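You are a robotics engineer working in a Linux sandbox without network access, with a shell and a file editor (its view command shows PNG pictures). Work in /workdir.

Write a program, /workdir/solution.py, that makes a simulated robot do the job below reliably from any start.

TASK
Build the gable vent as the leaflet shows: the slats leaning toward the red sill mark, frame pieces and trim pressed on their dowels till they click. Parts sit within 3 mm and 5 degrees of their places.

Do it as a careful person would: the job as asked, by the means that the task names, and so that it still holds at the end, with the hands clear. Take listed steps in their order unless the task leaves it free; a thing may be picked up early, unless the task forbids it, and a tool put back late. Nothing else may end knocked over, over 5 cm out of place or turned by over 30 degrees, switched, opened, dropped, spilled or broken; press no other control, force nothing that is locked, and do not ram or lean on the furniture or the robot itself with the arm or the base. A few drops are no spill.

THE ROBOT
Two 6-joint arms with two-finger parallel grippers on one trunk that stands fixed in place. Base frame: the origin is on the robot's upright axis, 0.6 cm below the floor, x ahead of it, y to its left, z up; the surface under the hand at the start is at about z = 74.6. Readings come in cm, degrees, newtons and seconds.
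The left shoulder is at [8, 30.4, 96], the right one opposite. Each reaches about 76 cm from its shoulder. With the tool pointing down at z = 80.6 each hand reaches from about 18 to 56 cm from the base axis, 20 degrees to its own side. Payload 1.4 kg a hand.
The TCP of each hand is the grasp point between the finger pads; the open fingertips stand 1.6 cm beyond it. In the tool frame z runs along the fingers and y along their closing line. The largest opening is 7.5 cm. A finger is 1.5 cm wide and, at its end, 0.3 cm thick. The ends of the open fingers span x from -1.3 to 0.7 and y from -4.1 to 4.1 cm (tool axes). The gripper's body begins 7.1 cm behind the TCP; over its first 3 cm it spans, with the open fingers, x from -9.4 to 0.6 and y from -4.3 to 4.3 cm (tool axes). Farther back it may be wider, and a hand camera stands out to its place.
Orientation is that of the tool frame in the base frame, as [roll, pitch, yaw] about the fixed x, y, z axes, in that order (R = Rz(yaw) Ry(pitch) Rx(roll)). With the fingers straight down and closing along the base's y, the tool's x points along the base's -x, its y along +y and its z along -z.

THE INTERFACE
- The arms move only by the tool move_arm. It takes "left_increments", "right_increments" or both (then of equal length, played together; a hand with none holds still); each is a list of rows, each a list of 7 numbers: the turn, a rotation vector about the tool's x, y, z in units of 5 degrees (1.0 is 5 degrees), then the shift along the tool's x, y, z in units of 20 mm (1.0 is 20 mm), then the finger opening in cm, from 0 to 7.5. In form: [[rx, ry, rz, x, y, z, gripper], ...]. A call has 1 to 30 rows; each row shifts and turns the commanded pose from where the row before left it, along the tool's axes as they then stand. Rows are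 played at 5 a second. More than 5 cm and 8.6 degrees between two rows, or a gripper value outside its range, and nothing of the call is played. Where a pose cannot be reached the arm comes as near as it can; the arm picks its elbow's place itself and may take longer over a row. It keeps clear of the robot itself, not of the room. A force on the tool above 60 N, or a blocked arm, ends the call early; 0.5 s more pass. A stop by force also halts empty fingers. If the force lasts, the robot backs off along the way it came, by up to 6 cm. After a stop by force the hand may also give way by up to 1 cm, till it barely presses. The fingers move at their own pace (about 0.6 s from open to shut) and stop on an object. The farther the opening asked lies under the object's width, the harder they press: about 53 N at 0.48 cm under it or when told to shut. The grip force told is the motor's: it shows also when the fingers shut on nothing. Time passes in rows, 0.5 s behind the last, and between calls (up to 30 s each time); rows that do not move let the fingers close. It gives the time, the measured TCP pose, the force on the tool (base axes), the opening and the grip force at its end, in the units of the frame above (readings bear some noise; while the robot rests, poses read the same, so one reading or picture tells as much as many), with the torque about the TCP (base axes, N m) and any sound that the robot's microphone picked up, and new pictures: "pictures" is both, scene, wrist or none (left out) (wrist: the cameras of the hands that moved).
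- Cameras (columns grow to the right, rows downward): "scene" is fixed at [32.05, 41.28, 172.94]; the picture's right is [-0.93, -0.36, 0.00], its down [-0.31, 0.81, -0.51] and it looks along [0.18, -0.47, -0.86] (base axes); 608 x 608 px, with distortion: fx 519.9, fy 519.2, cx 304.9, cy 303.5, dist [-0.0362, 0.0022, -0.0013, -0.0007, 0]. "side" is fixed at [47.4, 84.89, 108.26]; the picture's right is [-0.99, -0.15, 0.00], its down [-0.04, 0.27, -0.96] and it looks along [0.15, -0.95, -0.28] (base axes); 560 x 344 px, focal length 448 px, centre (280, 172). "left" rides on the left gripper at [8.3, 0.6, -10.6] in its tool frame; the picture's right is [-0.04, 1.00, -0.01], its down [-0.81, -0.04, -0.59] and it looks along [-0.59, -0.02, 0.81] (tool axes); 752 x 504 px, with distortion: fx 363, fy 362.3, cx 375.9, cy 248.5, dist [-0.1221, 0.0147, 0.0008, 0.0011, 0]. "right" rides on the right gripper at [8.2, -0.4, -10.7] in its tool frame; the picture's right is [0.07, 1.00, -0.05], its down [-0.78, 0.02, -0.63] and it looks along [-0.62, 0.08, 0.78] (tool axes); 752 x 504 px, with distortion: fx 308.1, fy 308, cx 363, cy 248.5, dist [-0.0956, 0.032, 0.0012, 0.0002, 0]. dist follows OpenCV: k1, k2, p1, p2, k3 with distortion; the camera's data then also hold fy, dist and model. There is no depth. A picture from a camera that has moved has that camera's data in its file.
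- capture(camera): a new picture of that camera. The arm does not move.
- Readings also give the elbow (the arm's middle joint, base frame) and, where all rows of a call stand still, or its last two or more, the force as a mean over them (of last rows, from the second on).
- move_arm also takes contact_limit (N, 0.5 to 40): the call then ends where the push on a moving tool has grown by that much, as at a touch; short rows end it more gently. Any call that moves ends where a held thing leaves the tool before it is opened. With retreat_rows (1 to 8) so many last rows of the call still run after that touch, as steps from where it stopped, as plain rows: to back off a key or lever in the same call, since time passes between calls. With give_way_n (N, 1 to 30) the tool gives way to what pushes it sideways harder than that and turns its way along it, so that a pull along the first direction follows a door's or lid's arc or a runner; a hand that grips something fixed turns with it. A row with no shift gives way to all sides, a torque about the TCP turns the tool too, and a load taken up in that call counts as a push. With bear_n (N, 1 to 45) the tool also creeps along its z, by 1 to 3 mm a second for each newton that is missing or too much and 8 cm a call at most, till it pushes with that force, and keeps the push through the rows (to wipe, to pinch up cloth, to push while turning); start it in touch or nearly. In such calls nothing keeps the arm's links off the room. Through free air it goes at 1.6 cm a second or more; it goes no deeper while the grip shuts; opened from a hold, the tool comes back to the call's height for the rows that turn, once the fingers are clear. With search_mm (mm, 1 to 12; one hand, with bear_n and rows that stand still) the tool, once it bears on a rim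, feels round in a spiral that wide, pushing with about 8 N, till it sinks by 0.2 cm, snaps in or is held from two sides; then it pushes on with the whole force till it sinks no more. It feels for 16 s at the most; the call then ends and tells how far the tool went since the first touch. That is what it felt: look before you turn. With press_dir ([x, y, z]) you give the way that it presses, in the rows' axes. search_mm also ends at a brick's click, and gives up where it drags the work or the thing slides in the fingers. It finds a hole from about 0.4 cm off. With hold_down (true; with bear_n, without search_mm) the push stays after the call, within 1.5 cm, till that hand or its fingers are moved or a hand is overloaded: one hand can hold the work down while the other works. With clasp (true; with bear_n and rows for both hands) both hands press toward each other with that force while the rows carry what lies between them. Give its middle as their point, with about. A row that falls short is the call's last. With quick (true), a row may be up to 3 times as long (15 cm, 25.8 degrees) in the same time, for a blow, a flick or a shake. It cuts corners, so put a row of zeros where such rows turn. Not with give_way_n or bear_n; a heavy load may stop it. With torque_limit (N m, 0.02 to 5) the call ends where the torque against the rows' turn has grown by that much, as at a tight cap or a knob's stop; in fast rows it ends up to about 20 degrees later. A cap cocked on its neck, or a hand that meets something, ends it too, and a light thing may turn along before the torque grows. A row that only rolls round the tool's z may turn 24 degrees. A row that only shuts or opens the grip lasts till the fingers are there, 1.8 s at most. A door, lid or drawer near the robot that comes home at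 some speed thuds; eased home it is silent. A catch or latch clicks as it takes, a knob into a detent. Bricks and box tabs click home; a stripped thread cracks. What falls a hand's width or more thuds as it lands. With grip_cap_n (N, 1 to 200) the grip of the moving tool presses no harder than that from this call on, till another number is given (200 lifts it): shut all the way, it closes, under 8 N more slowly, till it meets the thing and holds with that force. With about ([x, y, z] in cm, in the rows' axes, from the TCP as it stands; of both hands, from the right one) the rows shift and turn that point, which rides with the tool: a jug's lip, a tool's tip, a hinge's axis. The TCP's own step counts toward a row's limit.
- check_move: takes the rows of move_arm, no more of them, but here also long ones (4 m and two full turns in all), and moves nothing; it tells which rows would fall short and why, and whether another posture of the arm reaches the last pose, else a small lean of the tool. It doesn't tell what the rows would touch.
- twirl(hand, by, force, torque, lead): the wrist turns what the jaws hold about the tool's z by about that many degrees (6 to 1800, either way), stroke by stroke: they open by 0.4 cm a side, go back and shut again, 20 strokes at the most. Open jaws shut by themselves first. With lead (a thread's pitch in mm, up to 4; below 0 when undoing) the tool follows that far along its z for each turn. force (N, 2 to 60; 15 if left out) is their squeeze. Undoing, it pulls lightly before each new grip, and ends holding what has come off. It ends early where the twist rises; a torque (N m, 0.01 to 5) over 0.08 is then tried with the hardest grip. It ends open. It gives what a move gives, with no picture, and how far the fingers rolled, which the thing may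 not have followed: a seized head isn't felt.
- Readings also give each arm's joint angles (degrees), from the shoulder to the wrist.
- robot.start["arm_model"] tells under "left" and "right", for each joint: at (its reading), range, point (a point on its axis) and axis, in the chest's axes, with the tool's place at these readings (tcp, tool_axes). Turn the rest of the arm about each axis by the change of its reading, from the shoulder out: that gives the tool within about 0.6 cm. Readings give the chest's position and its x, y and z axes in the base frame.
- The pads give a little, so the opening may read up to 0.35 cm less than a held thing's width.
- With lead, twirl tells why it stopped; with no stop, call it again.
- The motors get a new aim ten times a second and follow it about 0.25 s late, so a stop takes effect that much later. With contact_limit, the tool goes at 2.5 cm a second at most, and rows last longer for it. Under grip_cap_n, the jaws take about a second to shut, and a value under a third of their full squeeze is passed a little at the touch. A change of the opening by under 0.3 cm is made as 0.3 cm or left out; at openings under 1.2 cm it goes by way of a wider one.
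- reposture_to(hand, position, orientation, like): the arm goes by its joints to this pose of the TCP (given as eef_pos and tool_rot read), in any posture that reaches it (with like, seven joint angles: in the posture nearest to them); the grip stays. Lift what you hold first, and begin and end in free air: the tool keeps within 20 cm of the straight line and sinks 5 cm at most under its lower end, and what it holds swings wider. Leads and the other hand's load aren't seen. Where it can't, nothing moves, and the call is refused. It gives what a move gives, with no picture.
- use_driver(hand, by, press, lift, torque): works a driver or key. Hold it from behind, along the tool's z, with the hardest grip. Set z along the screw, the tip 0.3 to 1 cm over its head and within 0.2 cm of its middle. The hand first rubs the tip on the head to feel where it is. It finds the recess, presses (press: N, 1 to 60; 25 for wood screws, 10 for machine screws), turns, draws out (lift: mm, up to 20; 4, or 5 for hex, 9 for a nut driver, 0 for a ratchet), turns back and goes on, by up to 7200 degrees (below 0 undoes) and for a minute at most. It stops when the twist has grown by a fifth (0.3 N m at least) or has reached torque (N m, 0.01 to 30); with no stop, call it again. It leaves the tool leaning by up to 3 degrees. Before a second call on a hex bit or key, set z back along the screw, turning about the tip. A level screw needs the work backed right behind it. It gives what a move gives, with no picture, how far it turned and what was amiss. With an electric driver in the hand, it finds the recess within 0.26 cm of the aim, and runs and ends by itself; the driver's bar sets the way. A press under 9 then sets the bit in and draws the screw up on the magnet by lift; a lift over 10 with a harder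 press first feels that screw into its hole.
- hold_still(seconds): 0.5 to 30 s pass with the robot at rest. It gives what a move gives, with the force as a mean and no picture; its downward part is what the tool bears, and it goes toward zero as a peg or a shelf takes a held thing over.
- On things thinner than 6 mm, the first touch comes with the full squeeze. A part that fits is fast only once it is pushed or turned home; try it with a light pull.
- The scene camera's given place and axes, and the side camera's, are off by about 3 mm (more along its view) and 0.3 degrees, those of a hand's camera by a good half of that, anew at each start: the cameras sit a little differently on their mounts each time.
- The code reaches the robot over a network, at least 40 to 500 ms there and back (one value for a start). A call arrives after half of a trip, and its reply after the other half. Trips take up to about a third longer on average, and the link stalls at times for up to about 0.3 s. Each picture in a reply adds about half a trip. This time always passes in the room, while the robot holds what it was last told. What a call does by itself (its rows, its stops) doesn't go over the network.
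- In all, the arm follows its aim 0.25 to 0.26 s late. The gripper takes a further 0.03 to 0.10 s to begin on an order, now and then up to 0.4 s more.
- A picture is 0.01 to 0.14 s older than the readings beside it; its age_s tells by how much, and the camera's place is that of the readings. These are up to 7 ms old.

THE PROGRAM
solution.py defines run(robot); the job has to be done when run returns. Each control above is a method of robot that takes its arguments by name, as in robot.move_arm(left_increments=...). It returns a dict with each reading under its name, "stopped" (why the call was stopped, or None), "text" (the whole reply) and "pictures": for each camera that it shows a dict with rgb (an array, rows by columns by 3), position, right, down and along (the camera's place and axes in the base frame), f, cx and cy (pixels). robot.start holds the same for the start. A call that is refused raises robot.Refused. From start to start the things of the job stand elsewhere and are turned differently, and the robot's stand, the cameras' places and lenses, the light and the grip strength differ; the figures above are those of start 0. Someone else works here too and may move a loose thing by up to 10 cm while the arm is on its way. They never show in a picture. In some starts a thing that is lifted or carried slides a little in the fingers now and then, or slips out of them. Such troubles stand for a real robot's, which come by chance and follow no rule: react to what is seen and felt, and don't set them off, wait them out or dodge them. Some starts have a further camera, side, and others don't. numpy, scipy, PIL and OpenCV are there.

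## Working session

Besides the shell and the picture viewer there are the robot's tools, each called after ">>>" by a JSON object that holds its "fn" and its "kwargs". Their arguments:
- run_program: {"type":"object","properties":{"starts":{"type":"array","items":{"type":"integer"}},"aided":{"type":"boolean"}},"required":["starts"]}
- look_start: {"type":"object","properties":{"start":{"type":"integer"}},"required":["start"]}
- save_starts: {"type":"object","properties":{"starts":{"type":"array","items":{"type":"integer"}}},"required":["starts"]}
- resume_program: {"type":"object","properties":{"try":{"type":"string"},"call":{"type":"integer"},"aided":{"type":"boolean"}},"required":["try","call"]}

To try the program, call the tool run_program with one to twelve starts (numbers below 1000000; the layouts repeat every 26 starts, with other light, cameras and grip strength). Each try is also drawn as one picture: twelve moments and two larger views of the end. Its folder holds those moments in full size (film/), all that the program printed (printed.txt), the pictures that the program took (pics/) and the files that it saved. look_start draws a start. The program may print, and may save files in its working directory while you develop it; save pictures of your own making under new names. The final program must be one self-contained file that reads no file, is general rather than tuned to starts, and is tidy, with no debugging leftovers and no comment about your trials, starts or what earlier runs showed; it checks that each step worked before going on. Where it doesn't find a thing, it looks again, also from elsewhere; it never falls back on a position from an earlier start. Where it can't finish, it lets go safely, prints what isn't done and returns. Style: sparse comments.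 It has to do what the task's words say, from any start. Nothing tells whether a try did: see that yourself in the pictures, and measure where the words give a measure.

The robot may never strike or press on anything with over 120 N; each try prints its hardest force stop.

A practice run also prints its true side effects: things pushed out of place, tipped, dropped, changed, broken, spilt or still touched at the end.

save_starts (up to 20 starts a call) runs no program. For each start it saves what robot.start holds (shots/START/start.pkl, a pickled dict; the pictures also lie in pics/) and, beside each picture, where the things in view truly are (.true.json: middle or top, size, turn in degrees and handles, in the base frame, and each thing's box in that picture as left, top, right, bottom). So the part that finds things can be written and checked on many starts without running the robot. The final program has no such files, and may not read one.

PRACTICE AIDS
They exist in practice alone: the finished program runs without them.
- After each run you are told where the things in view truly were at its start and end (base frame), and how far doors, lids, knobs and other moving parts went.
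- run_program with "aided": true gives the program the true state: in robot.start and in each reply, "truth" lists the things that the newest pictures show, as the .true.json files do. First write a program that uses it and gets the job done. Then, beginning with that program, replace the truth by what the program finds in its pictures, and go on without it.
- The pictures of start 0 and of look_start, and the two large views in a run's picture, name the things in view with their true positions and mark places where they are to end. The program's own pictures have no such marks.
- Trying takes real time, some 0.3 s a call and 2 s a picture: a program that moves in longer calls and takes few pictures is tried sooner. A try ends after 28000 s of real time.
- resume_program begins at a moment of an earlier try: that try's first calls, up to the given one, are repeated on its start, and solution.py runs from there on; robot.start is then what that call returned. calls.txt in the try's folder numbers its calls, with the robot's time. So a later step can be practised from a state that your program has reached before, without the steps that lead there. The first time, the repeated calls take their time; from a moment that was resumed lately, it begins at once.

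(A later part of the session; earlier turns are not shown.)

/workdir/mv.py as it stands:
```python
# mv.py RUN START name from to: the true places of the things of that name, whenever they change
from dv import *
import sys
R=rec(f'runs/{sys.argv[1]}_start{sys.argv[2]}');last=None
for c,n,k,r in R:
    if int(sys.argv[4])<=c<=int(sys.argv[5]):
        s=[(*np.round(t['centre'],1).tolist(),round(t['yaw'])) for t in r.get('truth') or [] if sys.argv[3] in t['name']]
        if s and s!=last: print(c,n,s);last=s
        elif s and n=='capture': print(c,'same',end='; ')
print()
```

```bash
cd /workdir && cat src/e_world.py; ./lb 044 270 12; ./lb 044 266 30
```

```text
# ---------------------------------------------------------------- the work table as it is believed to be

# The robot's platform, mast and shoulders, as boxes.
TRUNK = np.array([[(0, 0, 82), (16, 45, 5.5)], [(0, 0, 130), (5, 5, 45)], *([shoulder(side), (6.5, 7, 7)] for side in SIDE)])
SCREEN_TINT = (0.99, 1, 1.035)
SIGHTING_FLOOR = np.diag([0.05, 0.05, 0.05, 0.012, 0.012, 0.012, 0.001]) ** 2


class Sighting:
    """What one picture tells about one body's pose relative to the camera."""

    def __init__(self, world, view, body, fit):
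        self.world, self.view, self.body, self.size = world, view, body, world.size
        self.quality, self.count, self.relative = fit.quality, fit.count, inv(view.pose) @ fit.pose
        axes = np.eye(7)
        axes[:6, :6] = spread(1, 1, fit.pose)
        info, pull = 1.5 * axes.T @ fit.info @ axes, 1.5 * axes.T @ fit.pull
        soften = np.linalg.inv(np.eye(7) + info @ SIGHTING_FLOOR)
        values, vectors = np.linalg.eigh(soften @ info)
        values = np.sqrt(np.maximum(values, 1e-6))
        self.scale, self.residual = (vectors * values).T, vectors.T @ soften @ pull / values

    def __call__(self):
        camera, pose = self.view.camera, self.body.pose
        J = spread(1, 1, pose).T @ (self.body.jacobian(pose[:3, 3]) - camera.jacobian(pose[:3, 3]))
        off = np.r_[between(np.eye(4), inv(pose) @ camera.pose @ self.relative), self.size - self.world.size]
        return self.scale @ np.vstack([J, self.world.rows[0]]), self.residual + self.scale @ off


class World:
    def __init__(self, start):
        self.belief, self.size, self.table, self.shapes = Belief(), 1.02, 74.5, {}
        self.rows = self.belief.enrol(np.diag([0.04, 1.0]), self.correct)
        self.correct(np.zeros(2))
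        self.arms = {side: Arm(self.belief, side, start) for side in SIDE}
        self.overhead = Placed(self.belief)
        self.overhead.put(View(start["pictures"]["scene"]).pose, 0.3, (0.3, 0.3, 0.6))
        self.bodies = [Body(self.belief, kind, self.shapes) for kind, count in KIT.items() for _ in range(count)]
        # The arms stay short of what may stand behind the farthest thing of the kit.
        self.edge, self.farthest, self.gains = None, 62, {}
        self.frame, self.boards, self.parts = self.bodies[0], self.bodies[1:3], self.bodies[3:]

    def correct(self, step):
        self.size, self.table = self.size + step[0], self.table + step[1]
        self.shapes.update({kind: shape.scaled(self.size) for kind, shape in SHAPES.items()})

    def known(self, *but):
        return [body for body in self.bodies if body.local is not None and body not in but]

    def stack(self, body):
        return [body, *(b for b in self.known() if b.parent is body)]

    def other(self, arm):
        return self.arms[OTHER[arm.side]]

    def seat_pose(self, seat):
        return self.frame.pose @ seat.local(self.size)

    def over_frame(self, part):
        return (abs(apply(inv(self.frame.pose) @ part.pose, part.shape.hull)) < self.frame.shape.half - 1)[:, :2].all(1).any()

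    def inland(self, points):
        """How far points lie behind the table's near edge."""
        return points[..., :2] @ self.edge[:2] - self.edge[2]

    def lay_flat(self, body):
        """Takes in that a body lies on the table."""
        def measure():
            J, up = body.jacobian(body.middle), body.pose[:3, 2]
            half = body.shape.half[2]
            H = np.array([J[0], J[1], J[5] - self.rows[1] - half * self.rows[0]])
            z = np.array([np.degrees(up[1]), -np.degrees(up[0]), self.table + half - body.middle[2]])
            return H / 0.02, z / 0.02
        self.belief.learn([measure])

    def view(self, name, picture):
        view = View(picture)
        view.arm = self.arms.get(name)
        view.camera = view.arm.camera if view.arm else self.overhead
        view.pose, view.q = view.camera.pose, view.arm and view.arm.q
        view.gain = self.gains.get(view.camera, 1)
        for arm in self.arms.values():
            block(view, arm.hulls(), 5 if arm is view.arm else 2)
        return view

    def balance_colours(self, views):
        """Takes each camera's colour cast out, going by the frame's grey screen."""
        points, others = apply(self.frame.pose, self.frame.shape.patches[0][1] * self.frame.shape.half), self.known(self.frame)
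        for camera in {view.camera for view in views} - set(self.gains):
            own = [view for view in views if view.camera is camera]
            greys = np.vstack([lookup(view.rgb, view.project(points))[view.sees(points, others)] for view in own])
            if len(greys) > 8:
                self.gains[camera] = np.clip(np.median(greys[:, 1:2] / (greys + 0.1), 0) * SCREEN_TINT, 0.8, 1.25)
                for view in own:
                    view.gain = self.gains[camera]

    def together(self, body, anchor):
        root, vent = self.belief.root(body.jacobian(body.middle) - anchor.jacobian(body.middle)), self.stack(self.frame)
        return (body in vent) == (anchor in vent) and np.linalg.norm(root[:3]) / 20 + np.linalg.norm(root[3:]) < 0.3

    def study(self, views, focus=None):
        """Matches the bodies to each picture, group by rigid group, then the one in focus to all pictures at once."""
        for view in views:
            if view.arm:
                view.arm.visit(view.q)
            view.pose, view.met = view.camera.pose, {}
            still = {body: body.at(body.pose) for body in self.known()}
            shown = {body: outline(view, thing, [t for t in still.values() if t is not thing], 7)[2].sum()
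                     for body, thing in still.items() if body is not focus}
            waiting = sorted((body for body in shown if shown[body] >= 12), key=shown.get, reverse=True)
            while waiting:
                groups = [[b for b in waiting if self.together(b, anchor)] for anchor in waiting[:4]]
                group = max(groups, key=lambda bodies: sum(map(shown.get, bodies)))
                waiting = [body for body in waiting if body not in group]
                self.sight([view], group)
        if focus:
            self.sight(views, [focus], focus.parent is not self.frame)
        for arm in self.arms.values():
            arm.visit(arm.q)

    def sight(self, views, group, restless=False):
        pivot = np.mean([body.middle for body in group], 0)
        roots = [self.belief.root(group[0].jacobian(pivot) - view.camera.jacobian(pivot)) for view in views]
        root = np.hstack([max(roots, key=np.linalg.norm), spread(0.1, 0.04)])
        things, others = [b.at(b.pose) for b in group], [b.at(b.pose) for b in self.known(*group)]
        whole, sightings = None, []
        for widen in (0.9, 4):
            if whole is None or whole.quality < (0.65 if restless else 0.45):
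                draws = int(np.clip(1500 * np.linalg.norm(root[:3]) * widen, 300, 9000))
                fit = Fit(views, things, others, root * widen, pivot, draws=draws)
                whole = fit if whole is None or fit.quality > whole.quality + 0.08 else whole
        things = [t.at(whole.motion @ t.pose) for t in things]
        for view, (body, thing) in itertools.product(views, zip(group, things)):
            fit = Fit([view], [thing], things + others, spread(0.4, 0.08), draws=0, rounds=1, fine=True)
            view.met[body] = fit.met
            if min(whole.quality, fit.quality) > 0.36 and fit.count >= 12:
                sightings.append(Sighting(self, view, body, fit))
        surprises = [self.belief.surprise(*sighting()) for sighting in sightings if sighting.quality > 0.5]
        if restless and max(surprises, default=0) > 6:
            group[0].doubt(3, 0.5)
        elif group[0] in self.stack(self.frame) and whole.count > 100 and min(surprises, default=0) > 5:
            self.frame.doubt((0, 0, 3), (1, 1, 0))
        sightings = [sighting for sighting in sightings if self.belief.surprise(*sighting()) < 9]
        if sightings:
            self.belief.learn(sightings)
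        for view in views:
            view.pose = view.camera.pose

    def trace(self, views, body, starts, least, degrees, cm, axes=None):
        """Seeks a body and what rides on it from each of several starting poses, and tells whether it was found."""
        group = self.stack(body)
        others, root = [b.at(b.pose) for b in self.known(*group)], spread(degrees, cm, axes)
        fits = [Fit(views, [b.at(pose @ inv(body.pose) @ b.pose) for b in group], others, root, spacing=9) for pose in starts]
        best = max(fits, key=lambda fit: fit.quality * fit.count / (fit.count + 15))
        if best.quality > least:
            body.put(best.pose, np.divide(degrees, 5), np.divide(cm, 5), body.parent, axes)
        return best.quality > least

    def set_right(self, views, part):
        """Turns a part's believed pose over if its dowels show on the other side, and tells whether it did."""
        others = [b.at(b.pose) for b in self.known(part)]
        for view in views if len(part.shape.dowels) == 2 and not part.fixed else ():
            if part in view.met and agreement(view.met[part]) > 0.5:
                for_it, against = (joinery(view, part.at(pose), others) for pose in part.pose @ turn("x", (0, 180)))
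                part.right_way_up = min(part.right_way_up + for_it - against, 1.5)
        if part.right_way_up > -0.15:
            return False
        part.put(part.pose @ turn("x", 180), 1, 0.1, part.parent)
        part.right_way_up *= -1
        return True

    def set_sill(self, views):
        """Turns the bare frame's believed pose round if the red mark shows at its other end."""
        frame, others = self.frame, self.known(self.frame)
        here, there = (sum(view.likeness("red", view.project(mark)) @ view.sees(mark, others) for view in views)
                       for mark in apply(frame.pose @ turn("z", (0, 180)), frame.shape.patches[1][1] * frame.shape.half))
        if there > here + 3 and len(self.stack(frame)) == 1:
            frame.put(frame.pose @ turn("z", 180), 1, 0.15)
            self.lay_flat(frame)

    def clearance(self, points, radii, things):
        """For each cloud of balls, its gap to the bounds of the work space, then to each thing; 3 cm at most."""
        radii = np.broadcast_to(radii, points.shape[:-1])
        gaps = np.full((len(points), len(things) + 1), 3.0)
        floor = np.minimum(np.minimum(points[..., 2] - self.table, self.farthest - points[..., 0]) - radii, 3)
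        close = points[..., 0] < 27
        floor[close] = np.minimum(floor[close], box_distance(points[close], TRUNK) - radii[close] - 0.5)
        gaps[:, 0] = floor.min(1)
        low, high = (points - radii[..., None]).min(1) - 3, (points + radii[..., None]).max(1) + 3
        for k, thing in enumerate(things, 1):
            pose, solids = thing.pose, thing.shape.solids
            corners = apply(pose, (solids[:, None, 0] + CORNERS * solids[:, None, 1]).reshape(-1, 3))
            clouds = np.flatnonzero(((low < corners.max(0)) & (high > corners.min(0))).all(1))
            i, j = np.nonzero(points[clouds, :, 2] - radii[clouds] < corners[:, 2].max() + 3)
            i = clouds[i]
            local = apply(inv(pose), points[i, j])
            near = (abs(local) - (abs(solids[:, 0]) + solids[:, 1]).max(0)).max(1) - radii[i, j] < 3
            np.minimum.at(gaps[:, k], i[near], box_distance(local[near], solids) - radii[i, j][near])
        return gaps

    def hand_clearance(self, tools, width, things):
        return self.clearance(hand_points(tools, width), HAND_SKIN[:, 3], things)


== 044_start270 40:su<l5(41,3,-66)<l5..p! 111:rija<l3..p! 171:hera<l26<r22
  210 the left arm was stopped: row 1 (row 1: the arm can't take that pose from this posture; short by 0.0 cm and 3.0 degrees) |(41,3,-66)<l17...p! 289:sira<l18
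  293 the rail is the other way up |(41,3,-66)<l19
  314 the rail isn't where it should be |(41,3,-66)<l19
  335 the rail isn't where it should be |(41,3,-66)<l19
  356 the rail isn't where it should be |(41,3,-66)<l20
  377 the rail isn't where it should be |(41,3,-66)<l20
  399 the rail isn't where it should be |(41,3,-66)<l20
  420 the rail isn't where it should be |(41,3,-66)<l20<r6...p! 513:sl5<r3.. 554:sl4<r3.. 599:sl3<r3.. 639:sl2<r3.. 682:sl1<r6..
  718 the slat isn't where it should be |(41,3,-66) 744:letr<l4...p! 812:ritr<l8.....p! 892:hetr<r16<l9....p! 983:sitr<r7...p! BUILT END1058
== 044_start266 40:su<r5(47,0,95)<r17..p! 107:rija<r17
  113 out of the right arm's reach |(47,0,95)<l20<r12.!. 205:hera<r4...p! 260:sira<l2(31,-2,94)<r6...pp
  374 no way to press the rail |(31,-2,94)pp
  414 no way to press the rail |<l1
  436 the frame isn't where it should be |<l1
  457 the frame isn't where it should be |T<l1<l1
  491 the frame isn't where it should be |T(33,-1,91)
  513 the rail isn't where it should be |f(33,-1,91)<l4...p! 593:sl5<r5... 643:sl4<r7.. 682:sl3<r11.. 722:sl2<l2<l2(33,-2,111)<r16<l11.. 866:sl1<r22<l16... 938:letr<l5..p! 993:ritr<r2
  1026 the frame isn't where it should be |<r2
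  1047 the frame isn't where it should be |<r2<r2(39,-0,90)<l4..p! 1140:hetr<r5..p! 1191:sitr<r19<l13..pppp
  1319 the sill trim didn't click |(39,-1,90)<l20<r11..p! BUILT END1414
```

```bash
cd /workdir && awk '$1>=289 && $1<=340' runs/044_start270/log.txt | cut -c1-200; ls runs/044_start270/ov | head -100 | tr '\n' ' '; cat src/c_vision.py
```

```text
289  see l bo67/127 ri78/227 fr68/52 RA80/127 
289  see r RA0/0 [0.07 0.06 0.25 0.   0.01 0.03]
289 truth ([52.0, 8.7, 77.4], 115.0, 0) ([40.8, 3.7, 74.3], -66.0, 0)
289 CHECKPOINT sill rail
289 fill >sill rail
289  fetch >sill rail
289   close_on rail@[ 64 -14  75] G(l c18.4 [ 1.  -6.  51.9  0.8  1.1  0.   0. ])
293    see l ri68/110 RA56/31 
293    see s bo75/124 fr56/95 RA0/0 [-0.06  0.04  0.04  0.06 -0.02 -0.02]
293    MISHAP the rail is the other way up
293 survey 
296  see s bo76/124 fr59/50 
299  see l fr68/134 
302  see l ri66/116 fr69/85 
306  see r le73/118 fr64/108 
309  see r le78/124 ri77/106 fr50/103 
310  take_stock 
310   see s bo76/124 fr59/52 
310   see l fr68/133 
310   see l ri66/116 fr69/85 
310   see r le73/118 fr64/108 
310   see r le78/124 ri77/106 fr50/103 
310 bring_frame 
310 FRAME 41,3,-66
310 fill >sill rail
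310  fetch >sill rail
310   close_on rail@[ 65 -14  75] G(l c19.2 [ -0.1   6.  -51.4   1.1   1.1  -0.    0. ])
314    see l ri59/165 RA33/8 
314    see s bo75/124 fr56/94 RA0/0 [ 0.02 -0.01 -0.01 -0.   -0.01  0.  ]
314    MISHAP the rail isn't where it should be
314 survey 
317  see s bo76/124 fr62/57 
320  see l fr55/115 bo67/103 
323  see l ri60/184 fr67/83 
327  see r sl77/102 fr64/97 
330  see r fr65/167 ri60/116 
331  take_stock 
331   see s bo76/124 fr57/57 
331   see l bo65/104 fr56/115 
331   see l ri60/184 fr67/83 
331   see r sl76/102 fr65/97 
331   see r fr64/167 ri59/117 
331 bring_frame 
331 FRAME 41,3,-66
331 fill >sill rail
331  fetch >sill rail
331   close_on rail@[ 64 -14  75] G(l c19.9 [ -0.5   5.9 -51.4   1.1   0.9  -0.    0. ])
335    see l ri60/160 RA0/0 
335    see s bo75/124 fr56/95 RA0/0 [ 0.01 -0.   -0.   -0.   -0.01  0.  ]
335    MISHAP the rail isn't where it should be
335 survey 
338  see s bo76/124 fr61/54 
339  adrift 1 [-0.12  0.55 -1.73  1.32 -0.21  0.71] [ -41.   51.  -42.  -30.   13. -100.]
004s.jpg 006s.jpg 009l.jpg 013r.jpg 017l.jpg 020l.jpg 023l.jpg 026l.jpg 030r.jpg 033r.jpg 036r.jpg 039r.jpg 040l.jpg 040r.jpg 040s.jpg 044l.jpg 044s.jpg 057l.jpg 057s.jpg 061l.jpg 061s.jpg 070l.jpg 070s.jpg 076l.jpg 076r.jpg 081l.jpg 081r.jpg 091l.jpg 091r.jpg 096l.jpg 096r.jpg 1000r.jpg 1000s.jpg 1004r.jpg 1004s.jpg 1007r.jpg 1007s.jpg 100l.jpg 1013l.jpg 1013r.jpg 1018l.jpg 1018r.jpg 1028l.jpg 1028r.jpg 1037l.jpg 1037r.jpg 1042l.jpg 1042r.jpg 1046r.jpg 1057l.jpg 1057r.jpg 111l.jpg 111r.jpg 115l.jpg 115s.jpg 125l.jpg 125s.jpg 131l.jpg 131r.jpg 136l.jpg 136r.jpg 151l.jpg 151r.jpg 156l.jpg 156r.jpg 160r.jpg 171l.jpg 171r.jpg 177l.jpg 177s.jpg 189l.jpg 189s.jpg 193l.jpg 193s.jpg 196l.jpg 196s.jpg 200l.jpg 200s.jpg 204l.jpg 204r.jpg 215s.jpg 218l.jpg 221l.jpg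 222l.jpg 222s.jpg 225r.jpg 225s.jpg 229r.jpg 229s.jpg 233l.jpg 233r.jpg 244l.jpg 244s.jpg 249l.jpg 249r.jpg 254l.jpg 254r.jpg 261l.jpg 261r.jpg 270l.jpg # ---------------------------------------------------------------- pictures

OPPONENT = np.array([[0.3, 0.5, 0.2], [1.1, -1.1, 0], [0.45, 0.45, -0.9]], np.float32)
LINE_ERROR = 0.45  # pixels


def lookup(image, uv):
    """Bilinear samples of an image at any array of pixel positions."""
    flat = np.asarray(uv, np.float32).reshape(-1, 2)
    padded = np.zeros((len(flat) // 512 * 512 + 512, 2), np.float32)
    padded[:len(flat)] = flat
    out = cv2.remap(image, padded.reshape(-1, 512, 2), None, cv2.INTER_LINEAR, borderMode=cv2.BORDER_REPLICATE)
    return out.reshape(len(padded), -1)[:len(flat)].reshape(np.shape(uv)[:-1] + image.shape[2:]).astype(np.float32)


def likeness(material, rgb):
    """From 0 to 1: how well colours suit a material."""
    r, g, b = np.moveaxis(np.log(rgb + 12), -1, 0)
    red, yellow, glare = r - g, g - b, ramp(rgb[..., 0], 215, 250)
    if material == "any":
        return np.ones_like(red)
    if material == "green":
        return ramp(red, -0.02, -0.1)
    if material == "screen":
        return ramp(rgb[..., 1], 170, 110) * ramp(abs(red), 0.25, 0.14) * ramp(yellow, 0.25, 0.12)
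    if material == "red":
        return ramp(red, 0.3, 0.55)
    if material == "cedar":
        return ramp(red - 0.25 * yellow, 0.1, 0.2)
    if material == "white":
        shade = ramp(rgb[..., 1], 170, 120)
        return ramp(abs(red) - 0.08 * shade, 0.17, 0.11) * ramp(yellow - 0.12 * shade, 0.17, 0.08) * ramp(rgb[..., 1], 35, 70)
    return ramp(red, -0.1, -0.02) * ramp(red, 0.38, 0.27) * ramp(yellow + 0.05 * glare, 0.02, 0.09)


class View:
    """A picture with its camera; `blocked` marks the pixels that the robot covers."""

    def __init__(self, picture):
        smooth = cv2.GaussianBlur(np.asarray(picture["rgb"], np.float32), (0, 0), 0.7)
        self.rgb, self.gain, self.size = np.uint8(smooth + 0.49), 1, np.array(smooth.shape[1::-1])
        self.focal = np.array([picture["f"], picture.get("fy", picture["f"])])
        self.centre = np.array([picture["cx"], picture["cy"]])
        self.dist = np.array(picture.get("dist", np.zeros(5)), float)
        self.pose = shift(picture["position"])
        self.pose[:3, :3] = Rotation.from_matrix(np.transpose([picture[k] for k in ("right", "down", "along")])).as_matrix()
        self.widest = 1.3 * norm(self.size / 2 / self.focal)
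        self.blocked = np.zeros(self.rgb.shape[:2], np.uint8)
        colour = 100 * smooth @ OPPONENT.T
        self.light = np.uint16(cv2.GaussianBlur(colour[..., 0], (0, 0), 3) + 4000)
        self.slopes = [np.int16(cv2.Scharr(colour, cv2.CV_32F, *d, scale=1 / 32)) for d in ((1, 0), (0, 1))]
        self.grain = float(np.percentile(norm(self.slopes[0][::3, ::3]), 35))

    @property
    def eye(self):
        return self.pose[:3, 3]

    def project(self, points):
        p = (points - self.eye) @ self.pose[:3, :3]
        depth = np.maximum(p[..., 2], 1e-2)
        x, y = p[..., 0] / depth, p[..., 1] / depth
        k1, k2, p1, p2, k3 = self.dist
        near = x * x + y * y < self.widest ** 2
        r = np.where(near, x * x + y * y, self.widest ** 2)
        gain = 1 + r * (k1 + r * (k2 + r * k3))
        u = x * gain + near * (2 * p1 * x * y + p2 * (r + 2 * x * x))
        v = y * gain + near * (2 * p2 * x * y + p1 * (r + 2 * y * y))
        return np.clip(np.stack([u, v], -1) * self.focal + self.centre, -4000, 4000)

    def rays(self, uv):
        flat = seen = (uv - self.centre) / self.focal
        for _ in range(10):
            rays = np.concatenate([flat, np.ones_like(flat[..., :1])], -1) @ self.pose[:3, :3].T
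            flat = flat + seen - (self.project(self.eye + rays) - self.centre) / self.focal
        return rays

    def free(self, uv, border=3):
        inside = ((uv > border) & (uv < self.size - 1 - border)).all(-1)
        px = np.clip(np.rint(uv).astype(int), 0, self.size - 1)
        return inside & (self.blocked[px[..., 1], px[..., 0]] == 0)

    def sees(self, points, things):
        seen = self.free(self.project(points))
        for thing in things if seen.any() else ():
            back = inv(thing.pose)
            eye, index = apply(back, self.eye), np.flatnonzero(seen)
            rays = apply(back, points[index]) - eye
            near = norm(np.cross(unit(rays), eye)) < norm(thing.shape.half)
            index, rays = index[near], rays[near] + 1e-9
            for centre, half in thing.shape.boxes:
                a, b = (centre - half + 0.012 - eye) / rays, (centre + half - 0.012 - eye) / rays
                enter, leave = np.minimum(a, b).max(1), np.maximum(a, b).min(1)
                seen[index[(enter < leave) & (enter < 1) & (leave > 0)]] = False
        return seen

    def likeness(self, material, uv):
        return likeness(material, lookup(self.rgb, uv) * self.gain)


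def outline(view, thing, others, spacing):
    """Visible edge samples: place, picture normal, weight, half length in pixels, which sides show the thing, line."""
    shape, R = thing.shape, thing.pose[:3, :3]
    points = apply(thing.pose, shape.points)
    uv = view.project(points)
    run = view.project(points + shape.steps @ R.T) - uv
    share = np.minimum(norm(run) * np.maximum(shape.weights, 1) / spacing, 1) * view.free(uv) * (norm(points - view.eye) > 5)
    facing = np.einsum("nfk,nk->nf", shape.faces, unit(points - view.eye) @ R).max(1)
    share *= (facing > 0.08) | ~shape.faces[:, 1].any(1)
    index = np.flatnonzero(np.diff(np.floor(np.r_[0, np.cumsum(share)] + 0.5)))
    index = index[view.sees(points[index], [thing, *others])]
    points, uv, run = points[index], uv[index], run[index]
    normal = unit(run[:, ::-1] * (1, -1))
    inward = np.einsum("nfk,nk->nf", view.project(points[:, None] + shape.faces[index] @ R.T * 0.5) - uv[:, None], normal)
    sides = np.stack([(inward < -0.8).any(1), (inward > 0.8).any(1)], 1)
    reach = np.minimum(shape.room[index] * norm(run) / norm(shape.steps[index]) * 0.7, 4)
    found = [(points, normal, np.minimum(shape.weights[index], 1), reach, sides, shape.lines[index])]
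    for k, foot in enumerate(shape.dowels):
        rings = apply(thing.pose, foot + shape.dowel_rings)
        across = 2 * shape.dowel_rings[0, 0, 0] * view.focal[0] / norm(rings[0, 0] - view.eye)
        if across < 5 or not view.sees(rings.mean(1)[1:], [thing, *others]).all():
            continue
        flat = view.project(rings)
        up = np.radians(heading(flat[2].mean(0) - flat[0].mean(0)))
        a = up + np.radians([90, 270, 90, 270, 0, 180, 45, 135, 225, 315][:10 if across > 12 else 6])
        normal = np.c_[np.cos(a), np.sin(a)]
        best = (flat.reshape(-1, 2) @ normal.T).argmax(0)
        points = rings.reshape(-1, 3)[best]
        k4 = best[:4] % rings.shape[1]
        points[:4] = rings[0, k4] + (rings[1, k4] - rings[0, k4]) * np.array([0.3, 0.3, 0.7, 0.7])[:, None]
        keep = view.sees(points, [thing, *others])
        n = keep.sum()
        found.append((points[keep], normal[keep], np.ones(n), np.full(n, across / 10), np.zeros((n, 2), bool), [-1 - k] * n))
    return [np.concatenate(column) for column in zip(*found)]


class Edges:
    """The picture's edges near a model's outline: per sample, a few offsets along the normal with their strengths."""

    def __init__(self, views, things, others, pivot, root, spacing, widest):
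        rows = []
        for view, thing in itertools.product(views, things):
            rest = [t for t in (*things, *others) if t is not thing]
            points, normal, weight, reach, sides, lines = outline(view, thing, rest, spacing)
            if not len(points):
                continue
            uv = view.project(points)
            slope = np.einsum("nak,nk->na", view.project(points[:, None] + 0.01 * np.eye(3)) - uv[:, None], normal) * 100
            arm = points - pivot
            jacobian = np.c_[np.radians(np.cross(arm, slope)), slope, (arm * slope).sum(1)]
            span = int(np.clip(2.5 * np.percentile(norm(jacobian[:, :len(root)] @ root), 90) + 3, 4, widest))
            offset, strength = self.search(view, thing.shape.material, uv, normal, reach, sides, span)
            rows.append((jacobian, weight, offset, strength, slope, lines + 1000 * len(rows)))
        self.count = sum(len(r[0]) for r in rows)
        if self.count:
            self.jacobian, self.weight, self.offset, self.strength, self.slope, lines = map(np.concatenate, zip(*rows))
            self.firsts = np.flatnonzero(np.diff(lines, prepend=np.inf))

    @staticmethod
    def search(view, material, uv, normal, reach, sides, span, keep=7):
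        tangent = normal[:, ::-1] * (1, -1)
        steps = np.arange(-span - 1, span + 2)
        spots = uv[:, None] + steps[:, None] * normal[:, None]
        taps = spots + (np.linspace(-1, 1, 3)[:, None, None] * reach[:, None] * tangent)[:, :, None]
        gx, gy = (lookup(g, taps).mean(0) for g in view.slopes)
        across, along = (norm(gx * d[:, 0, None, None] + gy * d[:, 1, None, None]) for d in (normal, tangent))
        before, here, after = across[:, :-2], across[:, 1:-1], across[:, 2:]
        clear = np.maximum(here - 1.2 * along[:, 1:-1] - 0.6 * view.grain, 0) * ((here > before) & (here >= after))
        clear = clear / (clear + 0.012 * lookup(view.light, spots[:, 1:-1]))
        offset = steps[1:-1] + np.clip(0.5 * (after - before) / np.maximum(2 * here - before - after, 1e-6), -0.5, 0.5)
        for side, k in zip(sides.T, (-2, 2)):
            like = view.likeness(material, spots[side, 1:-1] + k * normal[side, None])
            clear[side] *= 0.25 + 0.75 * like
        best = np.argsort(-clear, 1)[:, :keep]
        return np.take_along_axis(offset, best, 1), np.take_along_axis(clear, best, 1)

    def match(self, moved, blur):
        return self.strength * np.exp(-0.5 * ((self.offset - moved[:, None]) / blur) ** 2)

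    def score(self, moved, blur):
        return self.weight @ self.match(moved, blur).max(1)

    def explore(self, J, home, count):
        """Good starting points among many random draws from the prior."""
        draws = np.random.default_rng(0).normal(size=(count, J.shape[1])) * np.linspace(0.3, 1.4, count)[:, None] + home
        blur = np.clip(np.median(norm(J)) / 3, 1.2, 4)
        steps = np.arange(-45, 46)
        table = (self.strength[:, :, None] * np.exp(-0.5 * ((self.offset[:, :, None] - steps) / blur) ** 2)).max(1)
        cells = np.clip(np.rint(draws @ J.T).astype(int) + 45, 0, 90)
        scores = table[np.arange(len(J)), cells] @ self.weight - ((draws - home) ** 2).sum(1) / 2
        return draws[np.argsort(-scores)[:8]], blur

    def equations(self, J, w, aim):
        """Normal equations, allowing that each line as a whole is seen a little off its place."""
        rows = np.c_[J, aim]
        sums = np.add.reduceat(rows.T * w, self.firsts, 1)
        both = (rows.T * w) @ rows - sums / (np.add.reduceat(w, self.firsts) + LINE_ERROR ** -2) @ sums.T
        return both[:-1, :-1], both[:-1, -1]

    def descend(self, J, home, u, blurs):
        for blur in blurs:
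            match = self.match(J @ u, blur)
            total = match.sum(1)
            aim = (match * self.offset).sum(1) / (total + 1e-9)
            w = self.weight * total / (total + 0.15) / max(blur, 0.8) ** 2
            info, pull = self.equations(J, w, aim)
            u = np.linalg.solve(info + np.eye(len(u)), pull + home)
        return self.score(J @ u, 1.0) - ((u - home) ** 2).sum() / 2, u, w, aim


def joinery(view, thing, others):
    """Evidence, for or against, that dowels stick out and holes gape where a thing has them."""
    points, normal, _, reach, _, lines = outline(view, thing, others, 9)
    steep, pins, total = unit(view.eye - thing.middle) @ thing.pose[:3, 2], lines < 0, 0.0
    if pins.any():
        inside = np.tile((True, False), (pins.sum(), 1))
        offset, strength = Edges.search(view, "pine", view.project(points[pins]), normal[pins], reach[pins], inside, 4)
        total += ((strength * np.exp(-offset ** 2 / 6)).max(1) - 0.25).sum() / 6 * ramp(abs(steep), 0.8, 0.55)
    for hole in thing.shape.holes:
        ring = apply(thing.pose, hole + np.vstack([0 * Z, 0.65 * turn("z", range(0, 360, 60))[:, :3, 0]]))
        if -steep * view.focal[0] / norm(ring[0] - view.eye) > 5 and view.sees(ring, [thing, *others]).all():
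            light = lookup(view.rgb, view.project(ring)).mean(1) + 1
            total += np.clip(1 - 2.7 * light[0] / np.median(light[1:]), -0.3, 0.7)
    return total


def agreement(met):
    """From 0 to 1, out of how much was met and how much was looked for: of a whole outline, and of its ends."""
    return min(met[0, 0] / (met[0, 1] + 2), 1.35 * (met[1, 0] + 2) / (met[1, 1] + 3))


class Fit:
    """Moves things as one body, within the prior `root`, till their outlines meet the pictures' edges.

    A seventh row of root lets their size change. info and pull are the normal equations for a further twist and
    change of size."""

    def __init__(self, views, things, others, root, pivot=None, spacing=7, draws=1500, rounds=3, fine=False):
        pivot = things[0].middle if pivot is None else pivot
        others = [t for t in others if t not in things]
        u = np.zeros(root.shape[1])
        self.motion, self.growth = np.eye(4), 0.0
        for k in range(fine, fine + rounds):
            moved = [Thing(t.kind, t.shape.scaled(1 + self.growth), self.motion @ t.pose) for t in things]
            edges = Edges(views, moved, others, apply(self.motion, pivot), root, spacing * (1 if k else 1.5),
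                          (40, 7, 4)[min(k, 2)])
            if edges.count < 8:
                self.met = np.zeros((2, 2))
                break
            J = edges.jacobian[:, :len(root)] @ root
            starts, blurs = [0 * u], [2, 1.5, 1, 0.8, 0.7] if k < 2 else [0.8, 0.7, 0.6]
            if k == 0 and draws:
                more, blur = edges.explore(J, -u, draws)
                starts, blurs = starts + list(more), np.geomspace(1.5 * blur, 1, 8)
            _, step, w, aim = max((edges.descend(J, -u, start, blurs) for start in starts), key=lambda r: r[0])
            u = u + step
            self.motion, self.growth = twist(root @ u, pivot), sum(root[6:] @ u)
            weights = edges.weight * (unit(edges.slope) @ moved[0].pose[:3, 1]) ** [[0], [2]]
            self.met = np.c_[weights @ edges.match(J @ step, 1.0).max(1), weights.sum(1)]
            self.info, self.pull = edges.equations(edges.jacobian, w, aim - J @ step)
        self.pose, self.quality, self.count = self.motion @ things[0].pose, agreement(self.met), self.met[0, 1]
```

```bash
cd /workdir && ./ov 044 270 2 1 293l 293s 314l 335l; python3 mv.py 044 270 rail 280 460; awk '$1>=340 && $1<=460' runs/044_start270/log.txt | grep -i "ra[0-9]\|close_on\|MISHAP" | cut -c1-200
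```

```text
280 move_arm [(52.0, 8.7, 77.5, 115), (64.7, -13.1, 74.8, 132)]
284 move_arm [(52.0, 8.7, 77.3, 115), (64.7, -13.1, 74.8, 132)]
285 move_arm [(52.0, 8.7, 77.4, 115), (64.7, -13.1, 74.8, 132)]
288 same; 289 same; 292 same; 293 same; 296 same; 299 same; 302 same; 306 same; 309 same; 313 same; 314 same; 317 same; 320 same; 323 same; 327 same; 330 same; 334 same; 335 same; 338 same; 341 same; 344 same; 348 same; 351 same; 355 same; 356 same; 359 same; 362 same; 365 same; 369 same; 372 same; 376 same; 377 same; 380 same; 383 same; 386 same; 391 same; 394 same; 398 same; 399 same; 402 same; 405 same; 408 same; 412 same; 415 same; 419 same; 420 same; 423 same; 426 same; 429 same; 434 same; 437 same; 441 same; 442 same; 449 move_arm [(52.0, 8.7, 77.4, 115), (64.8, -13.2, 74.8, 132)]
450 move_arm [(52.0, 8.7, 77.4, 115), (64.6, -13.2, 80.3, 131)]
452 same; 453 same; 454 move_arm [(52.0, 8.7, 77.4, 115), (42.3, -15.2, 88.3, 94)]
456 same; 457 same; 460 same; 
344  see l ra81/102 fr67/41 
352   see l ra81/102 fr68/41 
352   close_on rail@[ 65 -14  75] G(l c19.5 [ -0.5   6.  -51.8   1.    0.9  -0.8   0. ])
356    see l ri60/146 RA0/0 
356    see s bo75/124 fr56/93 RA0/0 [ 0.   -0.01 -0.    0.   -0.    0.  ]
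356    MISHAP the rail isn't where it should be
373   close_on rail@[ 65 -14  75] G(l c20.0 [ -0.9   6.  -52.2   1.    1.2  -0.1   0. ])
377    see l ri58/152 RA0/0 
377    see s bo75/124 fr57/94 RA0/0 [ 0.01 -0.   -0.    0.   -0.   -0.  ]
377    MISHAP the rail isn't where it should be
395   close_on rail@[ 65 -14  75] G(l c20.7 [ -0.4   6.  -50.6   1.4   1.1   0.4  -0. ])
399    see l ri60/166 RA30/8 
399    see s bo75/124 fr56/94 RA0/0 [ 0.01  0.   -0.   -0.   -0.   -0.  ]
399    MISHAP the rail isn't where it should be
416   close_on rail@[ 65 -14  75] G(l c20.5 [ -0.4   6.  -52.1   0.9   0.5   0.5   0.1])
420    see l ri60/143 RA0/0 
420    see s bo76/124 fr57/96 RA0/0 [-0.  0. -0. -0. -0.  0.]
420    MISHAP the rail isn't where it should be
429  see l bo70/120 ra76/102 ri80/173 fr64/113 
438   see l bo69/119 ra77/102 ri80/172 fr64/113 
438   close_on rail@[ 65 -14  75] G(l c20.6 [ -0.2   6.  -51.1   1.2   0.8  -0.1   0.4])
442    see l ri60/163 RA48/11 
442    see s bo75/124 fr58/94 RA0/0 [ 0.  0. -0.  0. -0.  0.]
453   see l bo58/152 sl63/107 RA77/26 
453   see s bo76/124 fr55/74 RA0/0 [ 0.13 -0.95 -0.05 -0.29 -0.02 -0.01]
457   see l bo67/165 ri76/233 fr71/30 RA82/25 
457   see s bo75/124 fr64/95 RA78/13 [-0.12  0.28 -0.42  0.01 -0.13  0.03]
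457   close_on rail@[ 43 -15  88] G(r c6.3 [-0.2  0.8  3.   2.6  1.   0.   0. ])
```

View /workdir/v/m.png

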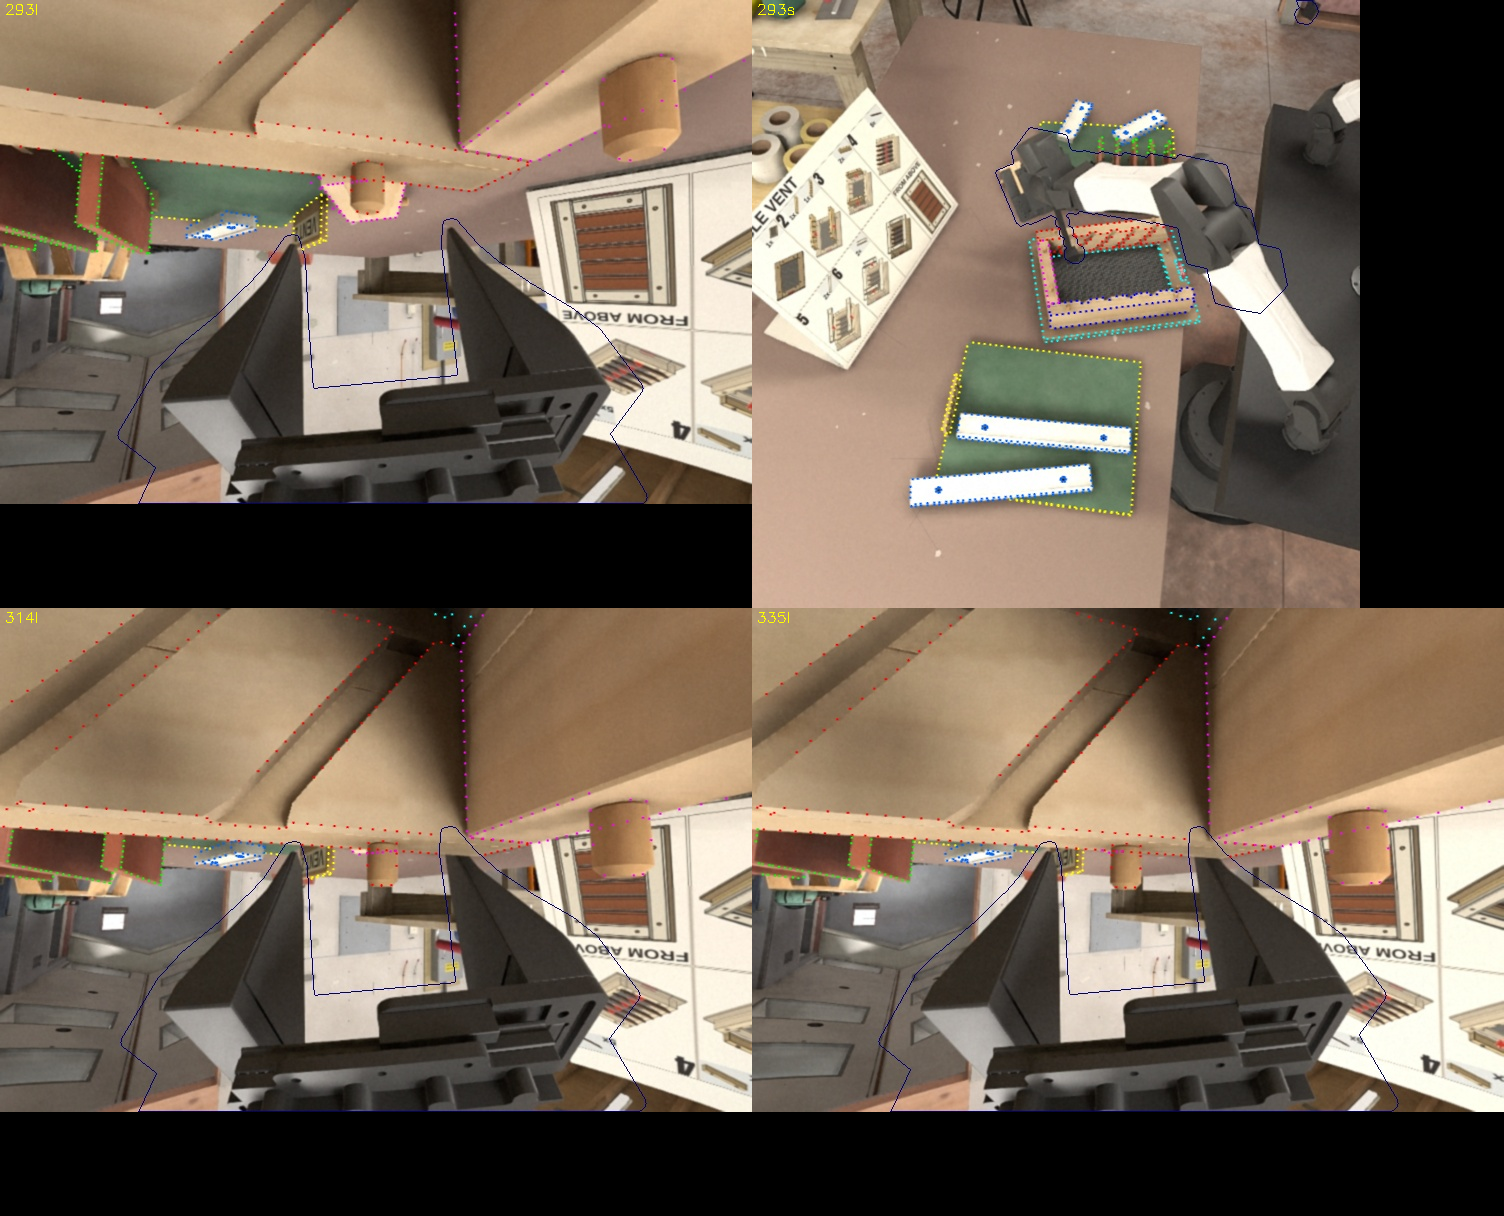

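```bash
cd /workdir && awk '$1>=300 && $1<=520' runs/044_start266/log.txt | grep -v "^ *[0-9]*  *see [slr] [a-z0-9/ ]*$" | cut -c1-200; python3 mv.py 044 266 frame 300 520 | cut -c1-200
```

```text
303  see l bo64/176 lo85/109 le56/234 ri63/115 FR56/138 
303  see s bo70/147 ri35/79 le45/48 FR30/99 [ 0.18 -0.16  5.94 -0.08 -0.71  0.02]
303 FRAME 31,-2,94
303 fill >sill rail
303  fetch >sill rail
303   close_on rail@[ 58 -23  78] G(r c6.7 [-0.8  0.9 -9.6  2.7  1.1  0.  -8.2])
308    see r bo64/128 sl70/115 sl72/117 sl76/107 RA79/141 
308    see s bo70/147 fr22/85 ri33/67 RA73/25 [0.54 0.21 0.15 0.01 0.07 0.02]
309    settle 0.09/0.13 in 0
310    settle 0.11/0.15 in 0
314   lift R G(r c6.7 [-0.8  0.9 -9.6  2.7  1.1  0.  -8.2])
315    came_along R
315  get_ready R >sill rail
318   see r sl69/112 sl71/109 RA78/72 
318   see s bo70/147 fr24/85 ri36/67 RA63/16 [-0.17  0.22 -0.27  0.   -0.19  0.13]
318   seating 2.1 rel 0.0
318  mount R >sill rail
323   see l ri47/273 fr13/155 bo67/173 RA79/93 
323   see r ri62/151 fr33/97 ra18/54 RA81/71 [-0.09  0.08  0.14 -0.    0.01  0.  ]
323   offs [-0.05  0.33  7.41] [0.16 0.32 7.4 ]
327   settle 0.21/0.12 in 3
330   see l ri45/273 fr13/156 bo69/173 RA74/88 
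330   see r ri64/165 fr26/95 ra23/38 RA83/70 [ 0.08  0.04  0.01 -0.    0.01  0.01]
335   settle 0.08/0.1 in 5
337   felt [ 0.22 -0.05  1.51] [ 0.16 -0.05  1.53]
341   see l ri49/265 fr17/100 bo70/173 RA66/89 
341   see r ri59/149 fr38/99 RA74/59 [ 1.62 -0.16  0.08  0.    0.04 -0.35]
341   offs [0.22 0.05 0.99] [0.17 0.05 1.28]
346   settle 0.03/0.07 in 5
347   felt [ 0.58  0.13 -0.77] [ 0.58  0.13 -0.76]
351   see l ri48/268 fr71/73 bo71/173 RA66/88 
351   see r ri56/139 le37/83 fr32/90 RA80/43 [ 0.19  0.01 -0.   -0.   -0.02 -0.03]
351   offs [ 0.47 -0.06 -0.67] [ 0.51 -0.06 -0.68]
356  see l ri49/266 fr54/100 le43/37 bo69/173 RA67/109 
356  see r ri59/177 fr30/117 ra26/42 RA85/87 [ 0.11  0.04 -0.    0.   -0.   -1.03]
356  press   
360   see r lo81/115 ri33/175 fr76/95 le27/32 RA73/111 [-0.12 -0.25 -0.08 -0.03 -0.08  0.01]
362   settle 0.10/0.12 in 1
374  see l bo68/185 fr73/41 RA65/78 
374  see r lo84/127 bo76/105 lo75/103 ri80/194 fr31/93 le44/45 RA68/106 [-0.06  0.14 -0.01  0.02 -0.01 -0.06]
374  press   
374   MISHAP no way to press the rail
374 survey 
392  take_stock 
392 bring_frame 
392 FRAME 31,-2,94
392 fill >sill rail
397  see l le66/169 ri69/120 fr52/20 RA63/148 
397  see r fr23/146 ri61/108 le40/62 bo78/101 RA75/50 [ 0.08 -0.13 -0.02  0.02  0.01  0.  ]
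397  press   
401   see r lo82/108 ri79/188 le39/61 fr67/55 RA66/125 [-0.06 -0.04  0.02  0.02 -0.   -0.  ]
402   settle 0.10/0.12 in 0
414  see l bo64/164 ri60/198 fr73/49 RA63/91 
414  see r bo64/119 lo83/112 ri81/186 fr62/45 le43/39 RA73/112 [-0.16  0.   -0.    0.02  0.02  0.  ]
414  press   
414   MISHAP no way to press the rail
414 survey 
432  take_stock 
432 bring_frame 
432  frame_grasp  -> G(l c1.6 [-0.4  0.2  8.4  3.   1.3  0.   0. ])  30.8s
432  close_on frame@[31 -2 75] G(l c1.6 [-0.4  0.2  8.4  3.   1.3  0.   0. ])
436   see l lo83/127 bo67/124 le62/256 ri62/135 FR54/94 
436   see s bo71/146 lo72/103 ri33/75 le38/43 FR36/87 [ 0.22  0.11 -0.38  0.04 -0.01 -0.01]
436   MISHAP the frame isn't where it should be
436 survey 
453  take_stock 
453 bring_frame 
453  frame_grasp  -> G(l c1.6 [-0.   0.2  8.   3.   1.3  0.   0. ])  30.5s
453  close_on frame@[31 -2 75] G(l c1.6 [-0.   0.2  8.   3.   1.3  0.   0. ])
457   see l lo82/129 bo69/123 le62/255 ri72/135 FR55/99 
457   see s bo71/146 lo72/103 ri39/76 le41/44 FR33/87 [ 0.06  0.07 -0.    0.01 -0.01  0.02]
457   MISHAP the frame isn't where it should be
457 survey 
474  take_stock 
474   TRACE True [-0.01 -0.07  0.04 -0.01 -4.28 -0.01]
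474 bring_frame 
474  frame_grasp  -> G(l c1.7 [-0.7  0.5  8.2  3.1  1.3  0.   0. ])  30.5s
474  close_on frame@[35 -2 75] G(l c1.7 [-0.7  0.5  8.2  3.1  1.3  0.   0. ])
478   see l bo69/147 lo82/116 le68/256 ri77/133 FR67/94 
478   see s bo71/146 lo72/103 FR69/88 [ 0.04 -0.08 -0.07  0.04  0.03  0.  ]
479   settle 0.12/0.13 in 0
480   settle 0.06/0.15 in 0
487  see l bo56/187 lo79/161 bo44/64 le62/237 ri63/119 FR68/104 
487  see s bo70/146 lo72/103 ri26/78 FR36/95 [ 0.    0.    4.59 -1.08  1.88 -0.01]
487  frame_grasp  -> G(l c1.6 [-0.2  0.3  8.3  3.   1.3  0.   0. ])  32.2s
487  close_on frame@[29 -1 75] G(l c1.6 [-0.2  0.3  8.3  3.   1.3  0.   0. ])
491   see l lo83/155 bo62/123 le61/253 ri59/130 FR36/117 
491   see s bo70/146 lo72/103 ri28/77 le45/45 FR11/89 [ 0.01  0.07  0.03 -0.04 -0.02 -0.04]
491   MISHAP the frame isn't where it should be
491 survey 
508  take_stock 
508   TRACE True [-0.04 -0.03 -0.01 -0.06 -4.31 -0.02]
508 bring_frame 
508 FRAME 33,-1,91
508 fill >sill rail
513  see l le53/135 ri57/121 RA2/125 
513  see r fr57/187 le76/129 RA9/61 [-0.  0. -0.  0.  0.  0.]
513  MISHAP the rail isn't where it should be
513 survey 
300 move_arm [(34.9, -2.0, 75.9, 94), (22.5, -2.8, 79.0, -86), (58.2, -23.2, 78.7, 104)]
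302 same; 303 same; 307 same; 308 same; 311 move_arm [(34.9, -2.0, 75.9, 94), (22.5, -2.8, 79.0, -86), (57.9, -23.3, 78.8, 104)]
315 move_arm [(34.9, -2.0, 75.9, 94), (22.5, -2.8, 79.0, -86), (58.2, -23.3, 85.9, 104)]
317 same; 318 same; 319 move_arm [(34.9, -2.0, 75.9, 94), (22.5, -2.8, 79.0, -86), (43.0, -1.8, 86.4, -87)]
321 hold_still [(34.9, -2.0, 75.9, 94), (22.5, -2.8, 79.0, -86), (43.0, -1.8, 86.3, -87)]
322 same; 323 same; 324 move_arm [(34.9, -2.0, 75.9, 94), (22.5, -2.8, 79.0, -86), (42.9, -1.4, 84.7, -86)]
327 move_arm [(34.9, -2.0, 75.9, 94), (22.5, -2.8, 79.0, -86), (43.1, -1.3, 85.1, -86)]
329 same; 330 same; 332 move_arm [(34.9, -2.0, 75.9, 94), (22.5, -2.8, 79.0, -86), (43.1, -1.4, 85.1, -86)]
333 move_arm [(34.9, -2.0, 75.9, 94), (22.5, -2.8, 79.0, -86), (43.0, -1.6, 84.8, -86)]
334 move_arm [(34.9, -2.0, 75.9, 94), (22.5, -2.8, 79.0, -86), (43.0, -1.6, 84.8, -87)]
335 move_arm [(34.9, -2.0, 75.9, 94), (22.5, -2.8, 79.0, -86), (43.1, -1.5, 84.9, -86)]
336 move_arm [(34.9, -2.0, 75.9, 94), (22.5, -2.8, 79.0, -86), (43.3, -1.5, 83.2, -86)]
337 move_arm [(34.9, -2.0, 75.9, 94), (22.5, -2.8, 79.0, -86), (42.9, -1.4, 80.1, -86)]
340 same; 341 same; 342 move_arm [(34.9, -2.0, 75.9, 94), (22.5, -2.8, 79.0, -86), (42.8, -1.5, 79.5, -86)]
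343 move_arm [(34.9, -2.0, 75.9, 94), (22.5, -2.8, 79.0, -86), (42.9, -1.4, 80.0, -86)]
344 move_arm [(34.9, -2.0, 75.9, 94), (22.5, -2.8, 79.0, -86), (43.0, -1.4, 80.2, -86)]
347 move_arm [(34.9, -2.0, 75.9, 94), (22.5, -2.8, 79.0, -86), (42.5, -1.5, 78.1, -86)]
348 move_arm [(34.9, -2.0, 75.9, 94), (22.5, -2.8, 79.0, -86), (42.6, -1.5, 78.3, -86)]
350 same; 351 same; 352 move_arm [(34.9, -2.0, 75.9, 94), (22.5, -2.8, 79.0, -86), (42.6, -1.5, 78.1, -87)]
355 same; 356 same; 360 same; 373 same; 374 same; 378 same; 381 same; 384 same; 388 same; 391 same; 396 same; 397 same; 401 same; 413 same; 414 same; 418 same; 421 same; 424 same; 428 same; 431 same; 
482 move_arm [(33.2, -0.9, 75.9, 91), (20.8, -1.1, 79.0, -89), (40.9, -0.8, 78.1, -89)]
486 same; 487 same; 490 same; 491 same; 494 same; 497 same; 500 same; 504 same; 507 same; 512 same; 513 same; 517 same; 520 same; 
```

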